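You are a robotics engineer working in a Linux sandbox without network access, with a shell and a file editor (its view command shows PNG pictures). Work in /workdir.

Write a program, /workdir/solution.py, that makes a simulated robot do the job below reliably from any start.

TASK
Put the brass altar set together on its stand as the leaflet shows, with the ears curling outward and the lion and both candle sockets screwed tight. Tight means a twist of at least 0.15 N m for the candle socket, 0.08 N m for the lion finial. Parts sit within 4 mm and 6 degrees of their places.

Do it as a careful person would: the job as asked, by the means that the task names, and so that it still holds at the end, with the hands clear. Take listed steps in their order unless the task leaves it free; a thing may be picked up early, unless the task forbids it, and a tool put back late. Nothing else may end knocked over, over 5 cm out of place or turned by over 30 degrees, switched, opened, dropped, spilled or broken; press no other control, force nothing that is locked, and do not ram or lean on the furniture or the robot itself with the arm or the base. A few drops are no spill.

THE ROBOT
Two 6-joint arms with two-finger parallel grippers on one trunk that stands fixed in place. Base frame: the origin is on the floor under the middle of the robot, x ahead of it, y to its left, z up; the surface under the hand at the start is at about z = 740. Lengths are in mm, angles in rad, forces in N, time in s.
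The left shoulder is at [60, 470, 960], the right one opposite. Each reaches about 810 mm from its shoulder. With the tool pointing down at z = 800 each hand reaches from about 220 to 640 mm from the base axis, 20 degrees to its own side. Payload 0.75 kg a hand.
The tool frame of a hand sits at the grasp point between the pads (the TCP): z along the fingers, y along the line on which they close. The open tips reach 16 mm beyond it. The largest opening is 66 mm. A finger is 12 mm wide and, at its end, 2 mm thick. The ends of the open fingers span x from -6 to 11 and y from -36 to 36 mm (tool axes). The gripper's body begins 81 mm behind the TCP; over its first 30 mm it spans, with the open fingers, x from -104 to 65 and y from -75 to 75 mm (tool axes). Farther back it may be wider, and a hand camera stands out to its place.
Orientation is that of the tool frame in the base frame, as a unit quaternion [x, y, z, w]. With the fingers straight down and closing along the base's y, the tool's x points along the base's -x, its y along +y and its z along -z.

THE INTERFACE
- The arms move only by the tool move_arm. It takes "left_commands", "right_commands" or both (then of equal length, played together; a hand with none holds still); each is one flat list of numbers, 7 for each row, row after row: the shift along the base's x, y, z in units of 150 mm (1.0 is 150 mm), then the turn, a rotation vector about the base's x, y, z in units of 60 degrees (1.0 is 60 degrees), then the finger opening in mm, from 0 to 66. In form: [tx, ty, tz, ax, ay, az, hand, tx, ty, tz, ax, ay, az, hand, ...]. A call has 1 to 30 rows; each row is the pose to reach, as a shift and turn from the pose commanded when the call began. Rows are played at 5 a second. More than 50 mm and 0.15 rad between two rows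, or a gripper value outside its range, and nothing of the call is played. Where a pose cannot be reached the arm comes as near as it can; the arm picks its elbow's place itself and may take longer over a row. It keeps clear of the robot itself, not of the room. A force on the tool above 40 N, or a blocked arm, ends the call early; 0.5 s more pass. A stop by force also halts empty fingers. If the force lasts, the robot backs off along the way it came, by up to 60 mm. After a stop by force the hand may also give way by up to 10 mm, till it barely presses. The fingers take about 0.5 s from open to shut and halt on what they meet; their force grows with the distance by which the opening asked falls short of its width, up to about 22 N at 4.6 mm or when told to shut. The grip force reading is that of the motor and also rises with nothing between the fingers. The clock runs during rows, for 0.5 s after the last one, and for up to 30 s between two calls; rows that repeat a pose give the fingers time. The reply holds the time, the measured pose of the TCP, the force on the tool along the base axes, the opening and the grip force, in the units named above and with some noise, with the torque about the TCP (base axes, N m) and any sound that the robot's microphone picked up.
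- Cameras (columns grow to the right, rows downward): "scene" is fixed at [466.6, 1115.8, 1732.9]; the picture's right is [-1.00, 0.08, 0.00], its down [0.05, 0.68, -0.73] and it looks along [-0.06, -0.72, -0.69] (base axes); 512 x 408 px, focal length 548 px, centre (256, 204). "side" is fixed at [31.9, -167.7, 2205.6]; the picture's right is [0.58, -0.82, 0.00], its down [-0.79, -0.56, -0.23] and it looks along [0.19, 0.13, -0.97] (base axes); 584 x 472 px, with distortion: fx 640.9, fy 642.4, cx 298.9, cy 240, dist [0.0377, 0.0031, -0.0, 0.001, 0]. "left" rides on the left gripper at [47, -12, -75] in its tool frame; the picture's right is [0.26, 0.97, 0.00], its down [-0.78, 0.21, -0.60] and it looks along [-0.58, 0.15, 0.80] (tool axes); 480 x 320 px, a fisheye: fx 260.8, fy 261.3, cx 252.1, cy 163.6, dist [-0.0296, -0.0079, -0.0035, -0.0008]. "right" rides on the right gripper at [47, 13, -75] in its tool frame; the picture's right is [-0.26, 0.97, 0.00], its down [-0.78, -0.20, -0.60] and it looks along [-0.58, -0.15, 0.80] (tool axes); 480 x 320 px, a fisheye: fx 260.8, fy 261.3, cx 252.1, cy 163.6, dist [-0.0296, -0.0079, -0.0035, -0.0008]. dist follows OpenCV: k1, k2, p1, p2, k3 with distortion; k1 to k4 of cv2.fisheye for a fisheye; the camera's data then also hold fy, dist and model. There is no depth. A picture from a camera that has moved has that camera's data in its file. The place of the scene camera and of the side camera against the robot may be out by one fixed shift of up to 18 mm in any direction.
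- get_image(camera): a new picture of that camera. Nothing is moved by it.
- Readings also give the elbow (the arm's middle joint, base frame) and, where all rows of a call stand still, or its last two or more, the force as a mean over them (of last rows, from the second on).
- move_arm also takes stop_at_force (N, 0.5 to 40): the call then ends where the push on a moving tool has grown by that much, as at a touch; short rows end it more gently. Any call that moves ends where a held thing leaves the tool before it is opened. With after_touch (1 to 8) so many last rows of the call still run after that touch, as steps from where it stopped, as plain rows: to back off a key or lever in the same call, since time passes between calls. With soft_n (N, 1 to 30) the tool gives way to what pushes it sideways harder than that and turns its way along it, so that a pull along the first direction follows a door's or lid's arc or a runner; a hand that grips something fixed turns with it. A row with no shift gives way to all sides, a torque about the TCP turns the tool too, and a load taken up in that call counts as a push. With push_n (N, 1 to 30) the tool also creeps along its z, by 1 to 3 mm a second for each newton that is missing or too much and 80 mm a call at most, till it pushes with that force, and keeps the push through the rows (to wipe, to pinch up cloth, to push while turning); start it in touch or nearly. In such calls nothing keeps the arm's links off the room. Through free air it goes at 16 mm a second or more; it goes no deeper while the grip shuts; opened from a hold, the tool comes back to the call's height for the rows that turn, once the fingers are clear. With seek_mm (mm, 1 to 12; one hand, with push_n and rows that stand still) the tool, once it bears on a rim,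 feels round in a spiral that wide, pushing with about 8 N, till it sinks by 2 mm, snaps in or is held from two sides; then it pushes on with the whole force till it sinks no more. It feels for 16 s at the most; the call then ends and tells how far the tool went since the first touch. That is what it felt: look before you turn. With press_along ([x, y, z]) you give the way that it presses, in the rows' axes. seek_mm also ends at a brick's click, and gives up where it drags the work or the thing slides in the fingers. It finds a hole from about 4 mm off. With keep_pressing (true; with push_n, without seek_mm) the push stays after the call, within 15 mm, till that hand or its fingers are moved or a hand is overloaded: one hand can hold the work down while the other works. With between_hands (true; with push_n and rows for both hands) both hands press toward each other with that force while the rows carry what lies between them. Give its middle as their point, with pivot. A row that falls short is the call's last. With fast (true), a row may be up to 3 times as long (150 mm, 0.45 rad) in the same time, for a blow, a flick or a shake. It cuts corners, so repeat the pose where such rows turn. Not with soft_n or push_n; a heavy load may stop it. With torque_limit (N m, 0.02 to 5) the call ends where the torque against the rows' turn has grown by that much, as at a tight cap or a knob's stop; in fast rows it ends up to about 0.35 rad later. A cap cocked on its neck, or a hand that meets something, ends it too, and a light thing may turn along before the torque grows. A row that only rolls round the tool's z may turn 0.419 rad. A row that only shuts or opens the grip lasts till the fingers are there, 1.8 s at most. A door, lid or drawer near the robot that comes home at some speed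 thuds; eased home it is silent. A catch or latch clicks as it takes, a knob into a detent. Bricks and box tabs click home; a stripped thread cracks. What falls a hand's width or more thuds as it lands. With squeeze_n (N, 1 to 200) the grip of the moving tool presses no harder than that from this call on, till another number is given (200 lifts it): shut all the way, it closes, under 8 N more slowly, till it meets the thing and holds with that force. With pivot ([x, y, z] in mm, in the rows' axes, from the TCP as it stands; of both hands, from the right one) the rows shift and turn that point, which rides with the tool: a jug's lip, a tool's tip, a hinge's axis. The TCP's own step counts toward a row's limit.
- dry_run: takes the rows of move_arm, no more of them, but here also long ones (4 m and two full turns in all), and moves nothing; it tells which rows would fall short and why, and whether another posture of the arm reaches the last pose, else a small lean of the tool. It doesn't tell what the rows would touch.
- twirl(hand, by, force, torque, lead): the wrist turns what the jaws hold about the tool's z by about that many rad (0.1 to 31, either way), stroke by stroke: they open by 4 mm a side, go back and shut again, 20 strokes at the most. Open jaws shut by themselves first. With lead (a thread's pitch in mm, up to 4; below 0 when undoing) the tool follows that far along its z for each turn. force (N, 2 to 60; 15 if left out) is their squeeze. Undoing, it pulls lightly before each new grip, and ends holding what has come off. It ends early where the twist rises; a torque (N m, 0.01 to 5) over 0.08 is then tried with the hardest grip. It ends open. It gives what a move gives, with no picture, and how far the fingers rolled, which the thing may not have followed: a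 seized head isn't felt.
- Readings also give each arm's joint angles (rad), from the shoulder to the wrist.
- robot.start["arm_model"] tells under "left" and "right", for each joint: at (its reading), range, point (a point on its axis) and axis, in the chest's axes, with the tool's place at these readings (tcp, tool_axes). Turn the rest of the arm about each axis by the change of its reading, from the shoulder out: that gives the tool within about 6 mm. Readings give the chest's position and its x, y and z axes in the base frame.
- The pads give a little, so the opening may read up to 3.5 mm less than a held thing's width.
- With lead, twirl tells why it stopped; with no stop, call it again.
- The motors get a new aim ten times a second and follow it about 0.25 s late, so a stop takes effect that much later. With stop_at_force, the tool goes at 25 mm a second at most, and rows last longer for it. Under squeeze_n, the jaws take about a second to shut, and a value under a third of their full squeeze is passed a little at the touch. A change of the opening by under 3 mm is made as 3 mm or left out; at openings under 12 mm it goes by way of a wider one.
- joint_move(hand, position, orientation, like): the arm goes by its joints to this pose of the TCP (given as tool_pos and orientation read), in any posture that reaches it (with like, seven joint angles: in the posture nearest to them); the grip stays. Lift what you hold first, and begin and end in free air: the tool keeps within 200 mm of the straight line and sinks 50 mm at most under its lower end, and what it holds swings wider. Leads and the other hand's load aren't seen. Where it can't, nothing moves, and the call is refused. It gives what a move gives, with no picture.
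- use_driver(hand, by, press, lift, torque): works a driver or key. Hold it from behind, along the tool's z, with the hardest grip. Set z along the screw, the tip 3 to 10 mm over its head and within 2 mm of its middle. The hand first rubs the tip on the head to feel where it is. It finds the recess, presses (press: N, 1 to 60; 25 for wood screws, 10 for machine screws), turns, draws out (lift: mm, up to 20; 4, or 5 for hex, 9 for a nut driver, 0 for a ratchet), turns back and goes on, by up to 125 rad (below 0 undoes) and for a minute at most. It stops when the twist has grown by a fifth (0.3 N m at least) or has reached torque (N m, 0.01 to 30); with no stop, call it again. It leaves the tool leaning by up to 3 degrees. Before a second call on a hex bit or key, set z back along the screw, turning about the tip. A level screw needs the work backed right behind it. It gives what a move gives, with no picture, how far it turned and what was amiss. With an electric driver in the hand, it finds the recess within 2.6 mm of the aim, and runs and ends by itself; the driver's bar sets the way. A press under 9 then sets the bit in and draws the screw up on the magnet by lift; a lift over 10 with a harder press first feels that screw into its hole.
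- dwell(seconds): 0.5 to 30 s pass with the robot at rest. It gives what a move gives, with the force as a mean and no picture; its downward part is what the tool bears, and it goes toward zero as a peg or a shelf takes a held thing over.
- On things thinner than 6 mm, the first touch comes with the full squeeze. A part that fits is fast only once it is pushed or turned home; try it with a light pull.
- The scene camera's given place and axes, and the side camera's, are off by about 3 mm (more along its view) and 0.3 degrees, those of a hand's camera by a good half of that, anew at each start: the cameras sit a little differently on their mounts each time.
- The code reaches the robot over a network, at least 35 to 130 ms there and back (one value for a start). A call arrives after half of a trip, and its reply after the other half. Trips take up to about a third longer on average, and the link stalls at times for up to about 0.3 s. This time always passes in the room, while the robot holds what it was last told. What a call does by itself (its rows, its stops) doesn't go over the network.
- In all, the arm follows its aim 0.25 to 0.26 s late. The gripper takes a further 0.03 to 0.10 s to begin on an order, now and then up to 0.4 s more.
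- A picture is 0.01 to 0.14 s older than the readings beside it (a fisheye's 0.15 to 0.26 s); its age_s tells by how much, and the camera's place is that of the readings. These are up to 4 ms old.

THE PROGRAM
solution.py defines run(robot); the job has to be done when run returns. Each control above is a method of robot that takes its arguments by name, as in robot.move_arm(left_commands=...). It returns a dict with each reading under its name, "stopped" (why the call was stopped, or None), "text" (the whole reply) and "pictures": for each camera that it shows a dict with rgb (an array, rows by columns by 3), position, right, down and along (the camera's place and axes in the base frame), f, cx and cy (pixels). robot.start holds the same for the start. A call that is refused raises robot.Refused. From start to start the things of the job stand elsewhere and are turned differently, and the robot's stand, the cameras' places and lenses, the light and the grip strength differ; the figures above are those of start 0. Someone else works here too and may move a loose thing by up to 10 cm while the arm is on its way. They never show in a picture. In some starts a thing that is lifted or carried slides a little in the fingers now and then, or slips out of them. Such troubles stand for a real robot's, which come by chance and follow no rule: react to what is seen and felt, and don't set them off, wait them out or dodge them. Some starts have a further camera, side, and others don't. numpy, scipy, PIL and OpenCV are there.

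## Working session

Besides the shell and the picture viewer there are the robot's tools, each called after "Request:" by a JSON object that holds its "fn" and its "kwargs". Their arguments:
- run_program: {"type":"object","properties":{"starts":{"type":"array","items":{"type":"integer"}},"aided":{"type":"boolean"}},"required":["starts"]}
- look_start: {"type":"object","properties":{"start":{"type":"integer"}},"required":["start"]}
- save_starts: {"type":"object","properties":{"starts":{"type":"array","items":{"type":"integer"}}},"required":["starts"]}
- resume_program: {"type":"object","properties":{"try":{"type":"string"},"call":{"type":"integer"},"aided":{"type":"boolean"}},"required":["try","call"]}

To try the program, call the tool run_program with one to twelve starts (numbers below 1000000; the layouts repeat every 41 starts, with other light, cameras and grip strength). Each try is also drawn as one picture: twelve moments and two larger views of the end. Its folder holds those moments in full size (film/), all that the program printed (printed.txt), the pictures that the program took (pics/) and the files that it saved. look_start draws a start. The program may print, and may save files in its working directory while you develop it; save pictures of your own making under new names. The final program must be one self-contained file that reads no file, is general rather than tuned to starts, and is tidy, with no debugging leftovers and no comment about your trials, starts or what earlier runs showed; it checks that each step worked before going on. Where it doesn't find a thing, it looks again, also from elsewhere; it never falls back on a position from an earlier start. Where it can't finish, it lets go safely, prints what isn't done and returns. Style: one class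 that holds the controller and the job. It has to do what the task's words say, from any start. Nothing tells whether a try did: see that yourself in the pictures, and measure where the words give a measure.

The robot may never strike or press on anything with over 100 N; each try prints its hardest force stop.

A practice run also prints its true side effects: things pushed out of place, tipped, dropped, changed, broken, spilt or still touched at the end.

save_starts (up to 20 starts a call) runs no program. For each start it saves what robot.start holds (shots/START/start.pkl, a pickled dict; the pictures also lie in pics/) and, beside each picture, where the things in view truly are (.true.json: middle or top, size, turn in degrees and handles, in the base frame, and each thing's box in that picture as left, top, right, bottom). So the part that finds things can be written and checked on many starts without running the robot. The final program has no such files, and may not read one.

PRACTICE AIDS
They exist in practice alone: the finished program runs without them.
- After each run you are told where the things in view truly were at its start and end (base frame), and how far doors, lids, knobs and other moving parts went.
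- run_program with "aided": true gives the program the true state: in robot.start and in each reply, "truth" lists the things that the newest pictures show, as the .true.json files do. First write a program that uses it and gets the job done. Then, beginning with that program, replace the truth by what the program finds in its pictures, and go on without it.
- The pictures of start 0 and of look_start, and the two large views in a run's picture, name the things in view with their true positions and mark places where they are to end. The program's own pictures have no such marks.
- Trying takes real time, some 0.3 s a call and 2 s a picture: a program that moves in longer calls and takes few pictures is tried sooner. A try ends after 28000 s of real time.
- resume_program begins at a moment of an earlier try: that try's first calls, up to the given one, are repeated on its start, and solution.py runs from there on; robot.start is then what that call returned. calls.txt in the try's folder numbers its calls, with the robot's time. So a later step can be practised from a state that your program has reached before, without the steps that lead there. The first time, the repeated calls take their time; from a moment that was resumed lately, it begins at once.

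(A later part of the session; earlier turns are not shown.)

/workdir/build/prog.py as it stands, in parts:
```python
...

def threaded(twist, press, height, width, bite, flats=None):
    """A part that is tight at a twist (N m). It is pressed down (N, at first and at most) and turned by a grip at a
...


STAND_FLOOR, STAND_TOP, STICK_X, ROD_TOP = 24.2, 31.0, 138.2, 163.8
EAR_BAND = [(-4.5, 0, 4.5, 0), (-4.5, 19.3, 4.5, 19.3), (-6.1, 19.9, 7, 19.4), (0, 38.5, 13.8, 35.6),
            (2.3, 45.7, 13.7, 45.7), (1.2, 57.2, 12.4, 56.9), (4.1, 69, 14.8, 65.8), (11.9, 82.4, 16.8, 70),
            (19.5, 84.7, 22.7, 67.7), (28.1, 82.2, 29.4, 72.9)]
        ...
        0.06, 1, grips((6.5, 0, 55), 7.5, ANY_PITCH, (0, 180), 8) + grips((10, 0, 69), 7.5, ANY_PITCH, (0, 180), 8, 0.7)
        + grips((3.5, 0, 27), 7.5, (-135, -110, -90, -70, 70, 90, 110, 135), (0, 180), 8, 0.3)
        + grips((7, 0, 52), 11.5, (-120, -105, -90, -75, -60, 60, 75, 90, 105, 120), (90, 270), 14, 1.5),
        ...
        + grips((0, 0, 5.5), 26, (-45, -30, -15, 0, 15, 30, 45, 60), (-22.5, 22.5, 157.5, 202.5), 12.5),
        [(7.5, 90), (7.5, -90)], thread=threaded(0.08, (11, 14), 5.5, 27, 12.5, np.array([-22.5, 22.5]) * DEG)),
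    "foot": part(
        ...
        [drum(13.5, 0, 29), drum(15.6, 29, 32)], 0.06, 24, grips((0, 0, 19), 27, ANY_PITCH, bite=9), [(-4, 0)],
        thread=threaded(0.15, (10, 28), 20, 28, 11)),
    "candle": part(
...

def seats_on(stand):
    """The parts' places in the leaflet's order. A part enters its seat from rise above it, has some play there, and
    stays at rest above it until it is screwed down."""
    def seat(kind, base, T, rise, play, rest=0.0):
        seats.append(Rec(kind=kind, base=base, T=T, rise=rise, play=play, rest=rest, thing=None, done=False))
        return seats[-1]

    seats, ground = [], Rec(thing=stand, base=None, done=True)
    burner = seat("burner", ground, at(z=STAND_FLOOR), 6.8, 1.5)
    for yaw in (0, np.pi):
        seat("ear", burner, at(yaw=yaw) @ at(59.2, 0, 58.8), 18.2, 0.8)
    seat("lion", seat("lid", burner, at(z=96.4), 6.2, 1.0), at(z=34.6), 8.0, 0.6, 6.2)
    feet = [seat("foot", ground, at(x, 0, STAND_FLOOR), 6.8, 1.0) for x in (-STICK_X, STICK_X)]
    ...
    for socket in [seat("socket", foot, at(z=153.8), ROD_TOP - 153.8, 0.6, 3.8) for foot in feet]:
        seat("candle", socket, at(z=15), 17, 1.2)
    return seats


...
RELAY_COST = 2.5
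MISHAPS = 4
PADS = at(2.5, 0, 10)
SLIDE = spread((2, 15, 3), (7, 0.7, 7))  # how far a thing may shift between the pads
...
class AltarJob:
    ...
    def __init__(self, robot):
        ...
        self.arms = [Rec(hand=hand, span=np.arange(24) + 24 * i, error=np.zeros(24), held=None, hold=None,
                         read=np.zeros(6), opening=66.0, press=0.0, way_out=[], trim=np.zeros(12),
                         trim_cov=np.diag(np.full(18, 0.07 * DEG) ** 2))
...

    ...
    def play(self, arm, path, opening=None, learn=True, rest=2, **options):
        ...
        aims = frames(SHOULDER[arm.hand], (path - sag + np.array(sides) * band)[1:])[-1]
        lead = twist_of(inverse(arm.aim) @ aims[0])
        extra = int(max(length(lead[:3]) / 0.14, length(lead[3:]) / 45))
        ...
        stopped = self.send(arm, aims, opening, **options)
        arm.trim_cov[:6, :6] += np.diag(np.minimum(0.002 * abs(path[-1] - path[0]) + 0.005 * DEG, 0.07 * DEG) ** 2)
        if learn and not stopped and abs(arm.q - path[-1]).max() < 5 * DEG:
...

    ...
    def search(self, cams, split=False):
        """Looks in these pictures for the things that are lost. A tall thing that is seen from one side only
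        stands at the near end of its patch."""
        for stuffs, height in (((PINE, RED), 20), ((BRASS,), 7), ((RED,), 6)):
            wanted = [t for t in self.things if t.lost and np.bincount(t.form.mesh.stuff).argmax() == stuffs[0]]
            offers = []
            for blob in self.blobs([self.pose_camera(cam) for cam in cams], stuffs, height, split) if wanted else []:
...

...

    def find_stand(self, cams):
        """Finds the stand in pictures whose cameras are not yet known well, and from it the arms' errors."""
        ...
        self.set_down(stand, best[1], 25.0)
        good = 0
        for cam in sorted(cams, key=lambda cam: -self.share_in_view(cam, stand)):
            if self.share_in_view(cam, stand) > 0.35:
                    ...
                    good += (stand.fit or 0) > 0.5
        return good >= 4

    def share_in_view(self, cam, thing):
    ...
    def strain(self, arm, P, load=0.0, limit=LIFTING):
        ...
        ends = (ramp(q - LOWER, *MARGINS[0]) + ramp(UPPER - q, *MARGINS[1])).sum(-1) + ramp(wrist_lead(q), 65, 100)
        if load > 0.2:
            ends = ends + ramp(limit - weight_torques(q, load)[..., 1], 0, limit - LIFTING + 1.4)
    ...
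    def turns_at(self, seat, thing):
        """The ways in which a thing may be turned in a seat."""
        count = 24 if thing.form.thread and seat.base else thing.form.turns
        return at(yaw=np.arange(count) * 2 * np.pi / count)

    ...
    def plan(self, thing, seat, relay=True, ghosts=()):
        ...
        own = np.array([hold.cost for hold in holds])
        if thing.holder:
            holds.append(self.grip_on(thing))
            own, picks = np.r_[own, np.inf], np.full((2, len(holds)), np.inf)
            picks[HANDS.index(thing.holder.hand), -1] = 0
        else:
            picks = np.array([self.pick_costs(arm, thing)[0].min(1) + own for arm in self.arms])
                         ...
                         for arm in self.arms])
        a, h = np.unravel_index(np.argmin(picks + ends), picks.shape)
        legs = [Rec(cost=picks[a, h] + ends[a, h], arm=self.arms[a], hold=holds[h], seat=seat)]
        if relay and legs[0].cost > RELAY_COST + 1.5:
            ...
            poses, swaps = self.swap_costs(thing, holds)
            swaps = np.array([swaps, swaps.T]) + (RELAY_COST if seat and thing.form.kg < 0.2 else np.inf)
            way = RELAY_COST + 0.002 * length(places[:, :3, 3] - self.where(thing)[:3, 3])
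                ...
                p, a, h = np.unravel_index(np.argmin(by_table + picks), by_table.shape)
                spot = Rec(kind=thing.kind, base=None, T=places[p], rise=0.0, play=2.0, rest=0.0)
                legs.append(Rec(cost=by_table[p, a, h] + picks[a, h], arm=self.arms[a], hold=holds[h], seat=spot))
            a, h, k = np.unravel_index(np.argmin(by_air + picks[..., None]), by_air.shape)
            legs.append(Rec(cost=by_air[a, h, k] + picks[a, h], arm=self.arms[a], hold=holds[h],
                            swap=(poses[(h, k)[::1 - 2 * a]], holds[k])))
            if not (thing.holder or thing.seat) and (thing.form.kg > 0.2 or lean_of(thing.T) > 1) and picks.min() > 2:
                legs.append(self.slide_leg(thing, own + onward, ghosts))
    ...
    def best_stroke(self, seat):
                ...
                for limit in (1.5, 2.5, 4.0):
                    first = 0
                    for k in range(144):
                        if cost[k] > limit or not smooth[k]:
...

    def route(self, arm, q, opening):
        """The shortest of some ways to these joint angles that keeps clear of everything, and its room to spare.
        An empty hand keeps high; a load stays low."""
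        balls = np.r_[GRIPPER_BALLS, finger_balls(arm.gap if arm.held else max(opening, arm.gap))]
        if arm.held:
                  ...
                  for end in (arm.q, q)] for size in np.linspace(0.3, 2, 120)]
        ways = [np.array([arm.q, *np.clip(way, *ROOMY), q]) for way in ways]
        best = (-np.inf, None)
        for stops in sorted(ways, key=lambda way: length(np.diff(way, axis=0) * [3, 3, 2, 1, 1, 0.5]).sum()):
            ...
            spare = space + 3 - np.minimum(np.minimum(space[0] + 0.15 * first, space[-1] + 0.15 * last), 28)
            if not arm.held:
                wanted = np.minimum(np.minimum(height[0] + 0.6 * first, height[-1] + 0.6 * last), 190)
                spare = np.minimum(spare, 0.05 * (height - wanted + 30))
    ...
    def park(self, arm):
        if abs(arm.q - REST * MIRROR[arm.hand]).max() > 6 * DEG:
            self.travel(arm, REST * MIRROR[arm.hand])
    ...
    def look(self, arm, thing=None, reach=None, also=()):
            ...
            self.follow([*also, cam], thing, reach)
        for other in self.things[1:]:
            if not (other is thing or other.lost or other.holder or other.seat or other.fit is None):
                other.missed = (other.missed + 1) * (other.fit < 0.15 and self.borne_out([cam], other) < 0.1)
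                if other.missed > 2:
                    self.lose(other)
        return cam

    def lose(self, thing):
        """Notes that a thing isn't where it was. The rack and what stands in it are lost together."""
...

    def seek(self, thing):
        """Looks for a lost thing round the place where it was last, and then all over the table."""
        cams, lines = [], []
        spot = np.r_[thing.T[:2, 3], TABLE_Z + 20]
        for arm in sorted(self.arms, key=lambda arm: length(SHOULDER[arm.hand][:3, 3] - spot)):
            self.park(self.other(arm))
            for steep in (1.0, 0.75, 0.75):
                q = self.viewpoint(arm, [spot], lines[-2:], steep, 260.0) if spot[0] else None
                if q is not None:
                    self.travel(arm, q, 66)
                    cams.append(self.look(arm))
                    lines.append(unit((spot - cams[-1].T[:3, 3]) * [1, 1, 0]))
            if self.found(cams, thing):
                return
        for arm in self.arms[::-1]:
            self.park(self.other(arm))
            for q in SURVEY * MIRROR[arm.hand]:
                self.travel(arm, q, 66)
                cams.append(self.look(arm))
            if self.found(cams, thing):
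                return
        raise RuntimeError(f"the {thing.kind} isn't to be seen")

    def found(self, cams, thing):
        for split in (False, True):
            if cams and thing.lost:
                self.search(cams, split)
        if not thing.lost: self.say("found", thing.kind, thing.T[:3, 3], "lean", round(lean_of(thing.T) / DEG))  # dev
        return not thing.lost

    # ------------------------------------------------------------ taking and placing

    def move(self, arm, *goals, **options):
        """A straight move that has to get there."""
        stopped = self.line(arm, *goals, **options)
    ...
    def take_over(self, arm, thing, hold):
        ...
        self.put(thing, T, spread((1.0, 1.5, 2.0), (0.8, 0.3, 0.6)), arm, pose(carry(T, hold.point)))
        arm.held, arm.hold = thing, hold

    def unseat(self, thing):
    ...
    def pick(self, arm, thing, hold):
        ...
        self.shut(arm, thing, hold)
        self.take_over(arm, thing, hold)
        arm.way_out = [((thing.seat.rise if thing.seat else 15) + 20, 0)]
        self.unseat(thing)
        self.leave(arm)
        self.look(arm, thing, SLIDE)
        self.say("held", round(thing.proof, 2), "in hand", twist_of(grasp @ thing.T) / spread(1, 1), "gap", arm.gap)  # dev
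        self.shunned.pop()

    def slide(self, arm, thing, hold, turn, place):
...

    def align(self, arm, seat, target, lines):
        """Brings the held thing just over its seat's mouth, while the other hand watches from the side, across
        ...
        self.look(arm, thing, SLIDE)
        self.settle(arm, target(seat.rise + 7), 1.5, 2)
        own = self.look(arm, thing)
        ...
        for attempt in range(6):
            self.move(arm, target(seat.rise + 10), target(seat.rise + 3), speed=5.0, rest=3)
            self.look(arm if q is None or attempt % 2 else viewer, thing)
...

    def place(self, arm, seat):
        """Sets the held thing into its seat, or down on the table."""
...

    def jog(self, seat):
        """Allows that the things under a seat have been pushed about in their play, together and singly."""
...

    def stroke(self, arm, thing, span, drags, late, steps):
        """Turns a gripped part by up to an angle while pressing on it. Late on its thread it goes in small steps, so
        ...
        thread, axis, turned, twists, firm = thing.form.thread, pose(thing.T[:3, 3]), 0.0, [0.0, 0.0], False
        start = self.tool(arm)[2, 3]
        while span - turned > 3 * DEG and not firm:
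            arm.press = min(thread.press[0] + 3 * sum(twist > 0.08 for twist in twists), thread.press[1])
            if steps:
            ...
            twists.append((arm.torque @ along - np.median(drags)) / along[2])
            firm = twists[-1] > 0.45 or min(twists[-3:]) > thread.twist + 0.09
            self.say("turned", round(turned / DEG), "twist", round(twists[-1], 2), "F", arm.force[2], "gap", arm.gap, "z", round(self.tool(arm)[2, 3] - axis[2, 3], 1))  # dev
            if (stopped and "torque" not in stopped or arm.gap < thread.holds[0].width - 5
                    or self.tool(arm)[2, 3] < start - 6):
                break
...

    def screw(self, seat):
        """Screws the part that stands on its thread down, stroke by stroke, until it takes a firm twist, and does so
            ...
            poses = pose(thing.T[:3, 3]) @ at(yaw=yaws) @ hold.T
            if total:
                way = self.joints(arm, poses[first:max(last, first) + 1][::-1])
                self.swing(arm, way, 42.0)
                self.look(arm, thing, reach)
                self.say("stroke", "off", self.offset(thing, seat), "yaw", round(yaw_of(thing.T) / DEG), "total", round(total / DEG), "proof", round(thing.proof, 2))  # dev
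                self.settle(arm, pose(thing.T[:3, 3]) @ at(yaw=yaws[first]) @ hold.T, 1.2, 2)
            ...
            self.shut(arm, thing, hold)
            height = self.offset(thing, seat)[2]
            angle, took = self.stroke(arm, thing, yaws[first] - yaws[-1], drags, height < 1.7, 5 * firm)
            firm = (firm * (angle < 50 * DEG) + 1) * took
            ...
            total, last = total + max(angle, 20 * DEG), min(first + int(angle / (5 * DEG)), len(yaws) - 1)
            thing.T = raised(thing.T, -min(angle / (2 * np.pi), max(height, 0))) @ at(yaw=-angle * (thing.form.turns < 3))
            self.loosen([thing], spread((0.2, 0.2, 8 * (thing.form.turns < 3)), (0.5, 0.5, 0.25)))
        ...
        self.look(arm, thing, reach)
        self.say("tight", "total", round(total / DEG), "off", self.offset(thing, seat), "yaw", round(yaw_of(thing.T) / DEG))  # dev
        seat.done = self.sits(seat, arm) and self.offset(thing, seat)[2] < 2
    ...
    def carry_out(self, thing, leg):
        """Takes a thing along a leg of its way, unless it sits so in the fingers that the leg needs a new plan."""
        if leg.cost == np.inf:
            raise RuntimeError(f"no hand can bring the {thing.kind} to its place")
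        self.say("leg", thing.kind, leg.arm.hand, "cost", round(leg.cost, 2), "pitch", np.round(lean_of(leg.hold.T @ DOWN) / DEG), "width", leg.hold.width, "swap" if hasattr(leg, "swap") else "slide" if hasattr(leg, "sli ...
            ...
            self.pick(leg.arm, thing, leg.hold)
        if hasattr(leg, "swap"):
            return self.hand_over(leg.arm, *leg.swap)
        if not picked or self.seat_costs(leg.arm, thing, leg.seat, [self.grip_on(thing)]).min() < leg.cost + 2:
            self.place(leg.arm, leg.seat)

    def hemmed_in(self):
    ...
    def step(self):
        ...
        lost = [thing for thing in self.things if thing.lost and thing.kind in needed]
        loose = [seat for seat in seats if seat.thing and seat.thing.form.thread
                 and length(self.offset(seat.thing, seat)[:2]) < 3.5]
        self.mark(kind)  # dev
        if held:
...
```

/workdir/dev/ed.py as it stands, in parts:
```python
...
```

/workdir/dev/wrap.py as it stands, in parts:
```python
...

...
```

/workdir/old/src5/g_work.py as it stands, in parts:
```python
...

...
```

```bash
cd /workdir; cp -r src old/src024; cd dev; python - <<'E'
from ed import *
# ---- parts
swap(D,'def threaded(','\n\nSTAND_FLOOR','''def threaded(turns, press, height, width, bite, flats=None):
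    """A part that runs down its thread in so many turns. It is pressed down (N, at first and at most) and turned by a
    grip at a height, at best with the fingers on flats at these angles."""
    return Rec(turns=turns, press=press, flats=flats,
               holds=grips((0, 0, height), width, (0, 8, 15, 25, 35, 45, 55, -8, -15, -25, -35, -45), bite=bite))
''')
sub(D,'threaded(0.08, (11, 14)','threaded(6.25, (11, 14)')
sub(D,'threaded(0.15, (10, 28), 20, 28, 11)','threaded(4.1, (10, 22), 20, 28, 11)')
sub(D,'grips((3.5, 0, 27), 7.5','grips((4, 0, 29), 7.5')
swap(D,'    """The parts\' places in','\n    seats, ground','''    """The parts' places in the leaflet's order. A part enters its seat from rise above it, has some play there, and
    stays at rest above it until it is screwed down. A snug one has to be pressed home."""
    def seat(kind, base, T, rise, play, rest=0.0, snug=False):
        seats.append(Rec(kind=kind, base=base, T=T, rise=rise, play=play, rest=rest, snug=snug, thing=None, turned=0.0,
                         done=False))
        return seats[-1]
''')
sub(D,'at(z=34.6), 8.0, 0.6, 6.2)','at(z=34.6, yaw=5 * DEG), 8.0, 0.6, 6.2)')
sub(D,'at(z=15), 17, 1.2)','at(z=15), 17, 1.2, snug=True)')
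sub(D,'def seats_on(stand):','''def spot_at(T):
    """A place on the table, as a seat."""
    return Rec(base=None, T=T, rise=0.0, play=2.0, rest=0.0, snug=False)


def seats_on(stand):''')
# ---- job
sub(E,'MISHAPS = 4\n','''TRIES = 10  # steps and setbacks for one part
HEAVY = 0.2  # kg
FIRM = 0.21, 0.15  # N m that count as tight: with a margin, and at the least
''')
swap(E,'        lead = twist_of(inverse(arm.aim) @ aims[0])','        arm.trim_cov[:6, :6] +=','''        starts = np.r_[arm.aim[None], aims[:-1]]
        steps = twist_of(inverse(starts) @ aims)
        counts = 1 + np.maximum(length(steps[:, :3]) / 0.145, length(steps[:, 3:]) / 48).astype(int)
        rows = [between(start, aim, np.arange(1, n + 1) / n) for start, aim, n in zip(starts, aims, counts)]
        stopped = self.send(arm, np.concatenate(rows + [aims[[-1] * rest]]), opening, **options)
''')
sub(E,'opening=66.0, press=0.0, way_out=[], trim','opening=66.0, press=0.0, way_out=[], misses=0, trim')
sub(E,'''        stands at the near end of its patch."""
''','''        stands at the near end of its patch."""
        if self.stand.lost:
            self.refind_stand(cams)
''')
swap(E,'    def find_stand(self, cams):','        good = 0\n','''    def stand_spot(self, cams):
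        """The pose at which the stand covers the most wood and felt, if there is any."""
        shown, seen = self.table_map([self.pose_camera(cam) for cam in cams], (WOOD, RED), STAND_TOP)
        share = (shown / (seen + 1)).astype(np.float32)
        best = (0, None)
        for yaw in np.arange(0, 180, 5) * DEG:
            spots = abs(np.stack(np.mgrid[-50:51, -50:51], -1) * CELL @ at(yaw=yaw)[:2, :2])
            votes = cv2.filter2D(share, -1, (spots < (190, 58)).all(-1).astype(np.float32), borderType=0)
            if votes.max() > best[0]:
                best = (votes.max(), at(*GRID[np.unravel_index(votes.argmax(), votes.shape)], TABLE_Z, yaw))
        return best[1]

    def refind_stand(self, cams):
        """Finds the stand after it has been moved, and with it all that sits on it."""
        stand, known, T = self.stand, self.stand.T, self.stand_spot(cams)
        if T is not None:
            T = T @ at(yaw=np.pi * (T[:3, 0] @ known[:3, 0] < 0))
            for reach in (spread((0, 0, 7), (30, 30, 0)), spread((0, 0, 1.5), (6, 6, 0))):
                T = best_pose(cams, stand.form.mesh, T, pose(T[:3, 3]), reach, self.rng)[0]
            if self.confirm(cams, stand, T):
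                for thing in (thing for thing in self.things if thing.seat):
                    self.set_down(thing, stand.T @ inverse(known) @ thing.T, 2.0)

    def find_stand(self, cams):
        """Finds the stand in pictures whose cameras are not yet known well, and from it the arms' errors."""
        stand, T = self.stand, self.stand_spot(cams)
        if T is None:
            return False
        self.set_down(stand, T, 25.0)
''')
sub(E,'        return good >= 4\n','        stand.lost = good < 4\n        return not stand.lost\n')
# ---- planning
sub(F,'if load > 0.2:','if load > HEAVY:')
sub(F,'thing.form.kg < 0.2','thing.form.kg < HEAVY'); sub(F,'thing.form.kg > 0.2','thing.form.kg > HEAVY')
sub(F,'''        """The ways in which a thing may be turned in a seat."""
        count = 24 if thing.form.thread and seat.base else thing.form.turns
''','''        """The ways in which a thing may be turned in a seat. The lion may face either ear."""
        count = 2 if thing.kind == "lion" and seat.base else thing.form.turns
''')
sub(F,'picks[HANDS.index(thing.holder.hand), -1] = 0\n','picks[HANDS.index(thing.holder.hand), -1] = 0\n')
sub(F,'''        a, h = np.unravel_index(np.argmin(picks + ends), picks.shape)
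''','''        if thing.holder:
            ends[:, -1] += 2.2 * thing.holder.misses
        a, h = np.unravel_index(np.argmin(picks + ends), picks.shape)
''')
sub(F,'''                spot = Rec(kind=thing.kind, base=None, T=places[p], rise=0.0, play=2.0, rest=0.0)
                legs.append(Rec(cost=by_table[p, a, h] + picks[a, h], arm=self.arms[a], hold=holds[h], seat=spot))
''','''                legs.append(Rec(cost=by_table[p, a, h] + picks[a, h], arm=self.arms[a], hold=holds[h],
                                seat=spot_at(places[p])))
''')
sub(F,'''    def route(self, arm, q, opening):
        """The shortest of some ways to these joint angles that keeps clear of everything, and its room to spare.
        An empty hand keeps high; a load stays low."""
''','''    def level_ways(self, arm, q):
        """Stops on some ways to these joint angles along which the tool only turns about the upright."""
        start, end = self.tool(arm), self.tool(arm, q)
        yaw, shares, ways = yaw_of(end @ inverse(start)), np.linspace(0, 1, 10), []
        for turn, a, b in itertools.product((yaw, yaw - 2 * np.pi * np.sign(yaw)), *[(0, 25, 50, 90, 140)] * 2):
            spots = np.linspace(start[:3, 3] + a * UP, end[:3, 3] + b * UP, len(shares))
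            ways.append(self.joints(arm, pose(spots) @ at(yaw=turn * shares) @ pose(-start[:3, 3]) @ start))
        return ways

    def route(self, arm, q, opening):
        """The shortest of some ways to these joint angles that keeps clear of everything, and its room to spare.
        An empty hand keeps high; a load stays low, and a heavy one, which would swing in the pads, upright."""
        heavy = arm.held and arm.held.form.kg > HEAVY
''')
sub(F,'''        ways = [np.array([arm.q, *np.clip(way, *ROOMY), q]) for way in ways]
''','''        ways += self.level_ways(arm, q) if heavy else []
        ways = [np.array([arm.q, *np.clip(way, *ROOMY), q]) for way in ways]
''')
sub(F,'''            if not arm.held:
                wanted =''','''            if heavy:
                lean = np.arccos(np.clip((links[5] @ arm.held.T)[:, 2, 2], -1, 1))
                spare = np.minimum(spare, 0.5 * (16 - (lean - max(lean[0], lean[-1])) / DEG))
            elif not arm.held:
                wanted =''')
sub(F,'        if abs(arm.q - REST * MIRROR[arm.hand]).max() > 6 * DEG:','        if not arm.held and abs(arm.q - REST * MIRROR[arm.hand]).max() > 6 * DEG:')
# ---- work
sub(G,'        for other in self.things[1:]:\n','        for other in self.things:\n')
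swap(G,'    def seek(self, thing):','    def found(','''    def seek(self, thing):
        """Looks for a lost thing round the place where it was last, then all over the table, and then closely at
        whatever shows its colour."""
        cams, free = [], [arm for arm in self.arms if not arm.held]

        def seen_near(x, y):
            spot, lines = np.array([x, y, TABLE_Z + 20]), []
            for arm in sorted(free, key=lambda arm: length(SHOULDER[arm.hand][:3, 3] - spot)):
                self.park(self.other(arm))
                for steep in (1.0, 0.75, 0.75):
                    q = self.viewpoint(arm, [spot], lines[-2:], steep, 260.0)
                    if q is not None:
                        self.travel(arm, q, 66)
                        cams.append(self.look(arm))
                        lines.append(unit((spot - cams[-1].T[:3, 3]) * [1, 1, 0]))
                if self.found(cams, thing):
                    return True
            return False

        if thing.T[0, 3] and seen_near(*thing.T[:2, 3]):
            return
        for arm in free[::-1]:
            self.park(self.other(arm))
            for q in SURVEY * MIRROR[arm.hand]:
                if self.route(arm, q, 66)[0] > -8:
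                    self.travel(arm, q, 66)
                    cams.append(self.look(arm))
            if self.found(cams, thing):
                return
        blobs = self.blobs([self.pose_camera(cam) for cam in cams], (np.bincount(thing.form.mesh.stuff).argmax(),), 7, False)
        if not any(seen_near(*blob.middle) for blob in sorted(blobs, key=lambda blob: -len(blob.cells))[:4]):
            raise RuntimeError(f"the {thing.kind} isn't to be seen")

''')
sub(G,'        arm.held, arm.hold = thing, hold\n','        arm.held, arm.hold, arm.misses = thing, hold, 0\n')
sub(G,'''        self.take_over(arm, thing, hold)
        arm.way_out = [((thing.seat.rise if thing.seat else 15) + 20, 0)]
        self.unseat(thing)
        self.leave(arm)
''','''        self.take_over(arm, thing, hold)
        seat = thing.seat
        self.unseat(thing)
        arm.way_out = [((seat.rise if seat else 15) + 20, 0)]
        if seat and seat.snug:
            return self.release(arm, seat)
        self.leave(arm)
''')
swap(G,'    def place(self, arm, seat):','    def jog(','''    def lower(self, arm, seat, height, speed):
        """Aims the held thing at a height over its seat, and returns the height that it is seen at."""
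        thing = arm.held
        self.line(arm, self.over(seat, thing, height), speed=speed, learn=False)
        self.jog(seat)
        self.look(arm, thing, SLIDE)
        self.say("lowered", "off", self.offset(thing, seat), "lean", round(lean_of(self.where(thing)) / DEG, 1), "press", arm.press, "F", arm.force, "proof", round(thing.proof, 2))  # dev
        return self.offset(thing, seat)[2]

    def place(self, arm, seat):
        """Sets the held thing into its seat, or down on the table."""
        thing, lines, depth = arm.held, [], seat.rise - seat.rest
        seat.turn = self.turns_at(seat, thing)[self.seat_costs(arm, thing, seat, [self.grip_on(thing)])[0].argmin()]
        self.park(self.other(arm))
        self.travel(arm, self.joints(arm, self.over(seat, thing, seat.rise + 20)))
        for _ in range(4):
            arm.way_out = [(max(25, seat.rise + 15), 0)]
            self.align(arm, seat, lines)
            height = self.lower(arm, seat, seat.rise - min(9, depth + 3), 3.0)
            if not seat.base or height < seat.rise - min(3, depth / 2):
                self.park(self.other(arm))
                if depth < 7 or seat.snug or any(self.lower(arm, seat, -push, 8.0) < push / 2 + 3 for push in (3, 8)):
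                    return self.release(arm, seat)
            self.line(arm, self.over(seat, thing, seat.rise + 8), speed=6.0, learn=False)
        arm.way_out, arm.misses = [(20, 0)], arm.misses + 1
        raise RuntimeError(f"the {thing.kind} doesn't go in")

    def press_home(self, arm, seat):
        """Presses the held thing straight down into a snug seat, harder whenever it sticks."""
        height, arm.press = self.offset(arm.held, seat)[2], 4.0
        for _ in range(10):
            if height < 1.5 or arm.press > 25:
                break
            before, height = height, self.lower(arm, seat, max(height - 4, -2), 3.0)
            arm.press += 4.0 * (height > before - 2.5)
        arm.press = 0.0
        self.play(arm, arm.q[None], learn=False)
        if height > seat.rise - 3:
            raise RuntimeError(f"the {arm.held.kind} doesn't go in")

    def release(self, arm, seat):
        """Leaves the held thing in the seat that it has entered, and checks that it sits."""
        thing = arm.held
        if seat.snug:
            self.press_home(arm, seat)
        self.let_go(arm, seat)
        arm.way_out = [(35, 35)]
        self.leave(arm)
        self.look(arm, thing, spread(6, 6))
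        self.say("left", "off", twist_of(inverse(self.goal(seat) @ seat.turn) @ self.where(thing)) / spread(1, 1), "proof", round(thing.proof, 2))  # dev
        arm.way_out = [(seat.rise - 30, 0)] * (seat.rise > 30)
        self.leave(arm)
        if seat.base:
            seat.done = self.sits(seat, arm) and not thing.form.thread

    def put_aside(self, arm):
        """Lets go of a thing just over a free spot of the table, in the lowest attitude that the hand can manage."""
        thing, count = arm.held, 3000
        spots = self.rng.choice(self.spare_places(thing, 40)[:, :3, 3], count)
        poses = pose(spots, Rotation.from_quat(self.rng.normal(size=(count, 4))).as_rotvec())
        poses = raised(poses, TABLE_Z + 4 - carry(poses, thing.form.balls[:, :3])[..., 2].min(1))
        costs = self.grip_costs(arm, thing, poses[None], [self.grip_on(thing)], 15, keep=400)[0, 0]
        if costs.min() == np.inf:
            raise RuntimeError(f"there is no place for the {thing.kind}")
        self.place(arm, spot_at(poses[np.argmin(costs + 0.1 * carry(poses, thing.form.mesh.middle)[:, 2])]))
        self.lose(thing)

    def let_go(self, arm, seat):
        """Opens the fingers. A thing that is in its seat comes to rest there, within its play."""
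        thing, T, doubt = arm.held, self.where(arm.held), spread(2, 1.5)
        if seat.base:
            offset = self.offset(thing, seat)
            shift = np.r_[offset[:2] / max(1, length(offset[:2]) / 1.5), max(offset[2], 0) if seat.snug else seat.rest]
            T = at(*self.goal(seat)[:3, 3] + shift, yaw_of(T))
            tilt = 1.5 if thing.kind in ("ear", "candle") else 0.2
            doubt = spread((tilt, tilt, 1.5 * (thing.form.turns < 3)), (0.9, 0.9, 0.4 + seat.snug))
            thing.seat, seat.thing, seat.turned = seat, thing, 0.0
        arm.held = None
        self.put(thing, T, doubt, frame=pose(T[:3, 3]))
        self.jog(seat)
        self.fingers(arm, opening_for(arm.hold.width))

''')
sub(G,'''    def align(self, arm, seat, target, lines):''','''    def over(self, seat, thing, height):
        """The tool pose that has the held thing at a height over its seat."""
        return raised(self.goal(seat) @ seat.turn @ inverse(thing.T), height)

    def align(self, arm, seat, lines):''')
sub(G,'self.settle(arm, target(seat.rise + 7), 1.5, 2)','self.settle(arm, self.over(seat, thing, seat.rise + 7), 1.5, 2)')
sub(G,'self.move(arm, target(seat.rise + 10), target(seat.rise + 3), speed=5.0, rest=3)','self.move(arm, *(self.over(seat, thing, seat.rise + gap) for gap in (10, 3)), speed=5.0, rest=3)')
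swap(G,'    def stroke(self','        start = self.tool(arm)[2, 3]','''    def stroke(self, arm, thing, span, drags, late, steps, need):
        """Turns a gripped part by up to an angle while pressing on it. Late on its thread it goes in small steps, so
        many at first and whenever the twist rises. Drags collects the wrist's twists while the part runs freely.
        Returns the angle, and whether the part took the twist that is needed."""
        thread, axis, turned, twists, firm = thing.form.thread, pose(thing.T[:3, 3]), 0.0, [0.0, 0.0], False
        press = thread.press[0] + 3 * bool(steps)
''')
sub(G,'arm.press = min(thread.press[0] + 3 * sum(twist > 0.08 for twist in twists), thread.press[1])','arm.press = min(press + 2 * sum(twist > 0.08 for twist in twists), thread.press[1])')
sub(G,'min(twists[-3:]) > thread.twist + 0.09','np.mean(twists[-3:]) > need')
sub(G,'self.tool(arm)[2, 3] < start - 6','self.tool(arm)[2, 3] < start - 9')
swap(G,'    def screw(self, seat):','            first = 0\n','''    def on_thread(self, seat):
        """Whether a part stands on its thread and, if it has been turned for a while, has gone down it."""
        if not (seat.thing and seat.thing.form.thread):
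            return False
        offset = self.offset(seat.thing, seat)
        return length(offset[:2]) < 3.5 and (seat.turned < 3 or offset[2] < seat.rest - 1)

    def screw(self, seat):
        """Screws the part that stands on its thread down, stroke by stroke, until it takes a firm twist, and does so
        again with a new grip. Past the thread's end a whole candlestick turns along, which limits the twist."""
        thing, thread = seat.thing, seat.thing.form.thread
        arm, hold, yaws = self.best_stroke(seat)
        self.say("screw", arm.hand, "pitch", np.round(lean_of(hold.T @ DOWN) / DEG), "span", round((yaws[0] - yaws[-1]) / DEG))  # dev
        self.park(self.other(arm))
        drags, firm, last, reach = [0.1], 0, None, spread((0, 0, 25 * (thing.form.turns < 3)), (2, 2, 2))
        limit = max(seat.turned, thread.turns) + 2
        while firm < 2:
            if seat.turned > limit or not self.on_thread(seat):
                raise RuntimeError(f"the {thing.kind} doesn't get tight")
''')
sub(G,'            if total:\n','            if last is not None:\n')
sub(G,'"total", round(total / DEG), "proof"','"total", round(seat.turned * 360), "proof"')
sub(G,'self.say("tight", "total", round(total / DEG)','self.say("tight", "total", round(seat.turned * 360)')
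swap(G,'            height = self.offset(thing, seat)[2]\n            angle, took','            thing.T = raised(thing.T, -min','''            height, beyond = self.offset(thing, seat)[2], seat.turned - thread.turns
            angle, took = self.stroke(arm, thing, yaws[first] - yaws[-1], drags, height < 1.7, 5 * (firm > 0 or beyond > 0),
                                      np.interp(beyond, (0, 0.3), FIRM))
            firm = firm * (angle < 50 * DEG or beyond > 0.1) + took
            self.fingers(arm, opening_for(hold.width + 2), 2)
            seat.turned += max(angle, 20 * DEG) / (2 * np.pi)
            last = min(first + int(angle / (5 * DEG)), len(yaws) - 1)
''')
sub(G,'''        if leg.cost == np.inf:
            raise''','''        if leg.cost == np.inf and thing.holder:
            return self.put_aside(thing.holder)
        if leg.cost == np.inf:
            raise''')
sub(G,'''        if hasattr(leg, "swap"):
            return self.hand_over(leg.arm, *leg.swap)
        if not picked or self.seat_costs(leg.arm, thing, leg.seat, [self.grip_on(thing)]).min() < leg.cost + 2:
            self.place(leg.arm, leg.seat)
''','''        if not thing.holder:
            return
        if hasattr(leg, "swap"):
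            self.hand_over(leg.arm, *leg.swap)
        elif not picked or self.seat_costs(leg.arm, thing, leg.seat, [self.grip_on(thing)]).min() < leg.cost + 2:
            self.place(leg.arm, leg.seat)
''')
swap(G,'        loose = [seat for seat in seats if seat.thing and','        self.mark(kind)','''        loose = [seat for seat in seats if self.on_thread(seat)]
''')
sub(G,'''        if held:
            self.carry_out(*(self.next_leg(seats) if''','''        if self.stand.lost:
            self.seek(self.stand)
        elif held:
            self.carry_out(*(self.next_leg(seats) if''')
swap(G,'        mishaps = 0\n','        if self.room is not None:\n            any(','''        most, tries = 0, 0
        while tries < TRIES and not all(seat.done for seat in self.seats):
            self.attempt(self.step)
            done = sum(seat.done for seat in self.seats)
            most, tries = max(most, done), (tries + 1) * (done <= most)
''')
E
cd ..; sed -n 66,128p src/a_geom.py; cat build.py
```

```text
    out[..., 3, 3] = 1
    return out


def carry(T, points):
    """Points moved by a pose, or the same points moved by each of many poses."""
    shift = T[:3, 3] if T.ndim == 2 else T[..., None, :3, 3]
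    return np.asarray(points, float) @ np.swapaxes(T[..., :3, :3], -1, -2) + shift


def about(frame, move):
    """A move that is given in a frame, as a move in the frame's parent."""
    return frame @ move @ inverse(frame)


def between(A, B, share):
    """Poses on the straight way from A to B."""
    turn = twist_of(B @ inverse(A))[:3]
    share = np.asarray(share, float)[..., None]
    return pose(A[:3, 3] + share * (B[:3, 3] - A[:3, 3]), share * turn) @ pose(-A[:3, 3]) @ A


def adjoint(T):
    """Takes a twist from the frame T to its parent frame."""
    A = np.zeros((6, 6))
    A[:3, :3] = A[3:, 3:] = T[:3, :3]
    A[3:, :3] = cross(T[:3, 3], T[:3, :3].T).T
    return A


def righted(T):
    """The pose after the smallest turn that sets its z upright."""
    axis = cross(T[:3, 2], UP)
    return about(pose(T[:3, 3]), pose(turn=unit(axis) * lean_of(T))) @ T


def lean_of(T):
    return np.arccos(np.clip(T[..., 2, 2], -1, 1))


def yaw_of(T):
    return np.arctan2(T[..., 1, 0], T[..., 0, 0])


def wrap(angle, period=2 * np.pi):
    return (angle + period / 2) % period - period / 2


def ramp(value, least, easy):
    """A cost that grows from 0 where a value is easy to 4 at its least, and is endless below that."""
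    square = np.maximum((easy - value) / (easy - least), 0) ** 2
    return np.where(square > 1, np.inf, square + 3 * (square * square) ** 2)


def raised(T, height, back=0.0):
    """Poses moved up, and back along their own z."""
    return at(z=height) @ T @ at(z=-back)


def spread(turn, shift):
    """The sizes of a twist's six parts, from one or three turns in degrees and one or three shifts."""
    return np.r_[np.broadcast_to(turn, 3) * DEG, np.broadcast_to(shift, 3)]

"""build.py [final]: concatenates src into build/prog.py and solution.py (with the dev wrapper unless 'final')."""
import glob, re, sys, os
parts=[re.sub(r'^from [a-z]_\w+ import \*\n','',open(f).read(),flags=re.M).strip('\n') for f in sorted(glob.glob('/workdir/src/[a-z]_*.py'))]
text=parts[0]
for p in parts[1:]:
    text+=('\n\n' if p.startswith('    ') else '\n\n\n')+p
text+='\n'
os.makedirs('/workdir/build',exist_ok=True)
open('/workdir/build/prog.py','w').write(text)
if 'final' in sys.argv:
    text=''.join(l for l in text.splitlines(True) if not l.rstrip().endswith('# dev'))
    open('/workdir/solution.py','w').write(text)
else:
    extra=open('/workdir/dev/wrap.py').read()
    for a in sys.argv[1:]: extra+='\n'+(open(a).read() if os.path.exists(a) else a)+'\n'
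    open('/workdir/solution.py','w').write(text+'\n\n'+extra)
print(len(text.splitlines()),'lines')
```

```bash
cd /workdir/dev; export OMP_NUM_THREADS=1; python - <<'E'
from ed import *
sub(D,'''rest=rest, snug=snug, thing=None, turned=0.0,
                         done=False))''','''rest=rest, snug=snug, thing=None,
                         turn=np.eye(4), turned=0.0, done=False))''')
sub(G,'''                if other.missed > 2:
                    self.lose(other)
''','''                if other.missed > 2:
                    self.lose(other)
                    if other is self.stand:
                        raise RuntimeError("the stand has been moved")
''')
sub(G,'''        return length(offset[:2]) < 3.5 and (seat.turned < 3 or offset[2] < seat.rest - 1)
''','''        return length(offset[:2]) < 8 if offset[2] < seat.rest - 1 else length(offset[:2]) < 3.5 and seat.turned < 3
''')
sub('/workdir/dev/wrap.py','''        s.stand, s.rack = s.things[:2]
''','''        s.stand, s.rack = s.things[:2]
        for a in s.arms: vars(a).setdefault('misses', 0)
        for seat, new in zip(s.seats, seats_on(s.stand)):
            for k, v in vars(new).items(): vars(seat).setdefault(k, v)
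            seat.T = new.T
''')
sub('/workdir/dev/plan2.py','for a in job.arms: a.q=REST*MIRROR[a.hand]','for a in job.arms: a.q=REST*MIRROR[a.hand]; a.misses=0')
E
cd ..; python build.py; cd dev; python - <<'E'
from off import *
job=state('024_start1',63)
orig=job.route
def route(arm,q,opening):
    t=time.time(); out=orig(arm,q,opening)
    if arm.held:
        print('route',out[0],time.time()-t,'\n',(np.array([arm.q,*out[1]])/DEG).round())
        stops=np.array([arm.q,*out[1]])
        way=np.concatenate([np.linspace(a,b,2,endpoint=False) for a,b in zip(stops,stops[1:])])
        print(' '.join(f'{(job.tool(arm,q)@arm.held.T)[2,3]:.0f}/{lean_of(job.tool(arm,q)@arm.held.T)/DEG:.0f}/{weight_torques(q,0.5)[1]:.1f}' for q in way))
        raise SystemExit
    return out
job.route=route
try: job.step()
except SystemExit: pass
# re-finding the stand from the pictures that the run took after it moved
job=state('024_start1',124); calls=job.robot.calls; cams=[]
for n in range(77,124):
    job.robot.count=n-1
    if calls[n][0]=='get_image': 
        hand=calls[n][1]['camera']
        if hand=='right': cams.append(job.picture(job.arms[1]))
    else: job.note(calls[n][2])
print(len(cams)); job.stand.lost=True
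for k in (2,4,len(cams)):
    job.stand.lost=True; t=time.time(); job.refind_stand(cams[:k]); print(k,job.stand.lost,job.stand.T[:2,3],yaw_of(job.stand.T)/DEG,time.time()-t)
print([ (t['centre'],t['yaw']) for t in calls[122][2]['truth'] if t['name']=='altar stand'])
E
```

```text
2159 lines
[63] leg burner left cost 4.24 pitch 55.0 width 56 
[66] near burner 0.71 0.85 moved [ 0.03 -0.02  0.04  0.29  0.07  0.03]
[69] at 0.63 off [ 0.39 -0.01  0.37 -1.27  0.93 -0.14]
[71] gap 55.6 of 56 moved [ 1.72 -2.14 -0.18]
[73] held 0.65 in hand [-0.45  0.3  -0.41 -0.96 -0.78 -0.73] gap 55.6
route -17.087396533764426 0.931727409362793 
 [[ -31.   45.   74.   67.   32.   88.]
 [ -35.   28.   88.   57.   51.   95.]
 [ -23.   31.   68.  -67.  105. -115.]
 [ -28.   55.   52.  -61.   57.  -94.]]
770/1/11.5 805/5/10.7 836/10/9.6 831/48/9.5 990/37/9.2 885/20/10.9
8
2 False [525.61 -76.83] 93.99772754275247 0.32349443435668945
4 False [526.15 -68.89] 95.60509521304162 0.5303366184234619
8 False [526.06 -68.96] 95.53261601296717 0.971829891204834
[([522.0, -67.0, 755.0], -84.0)]
```

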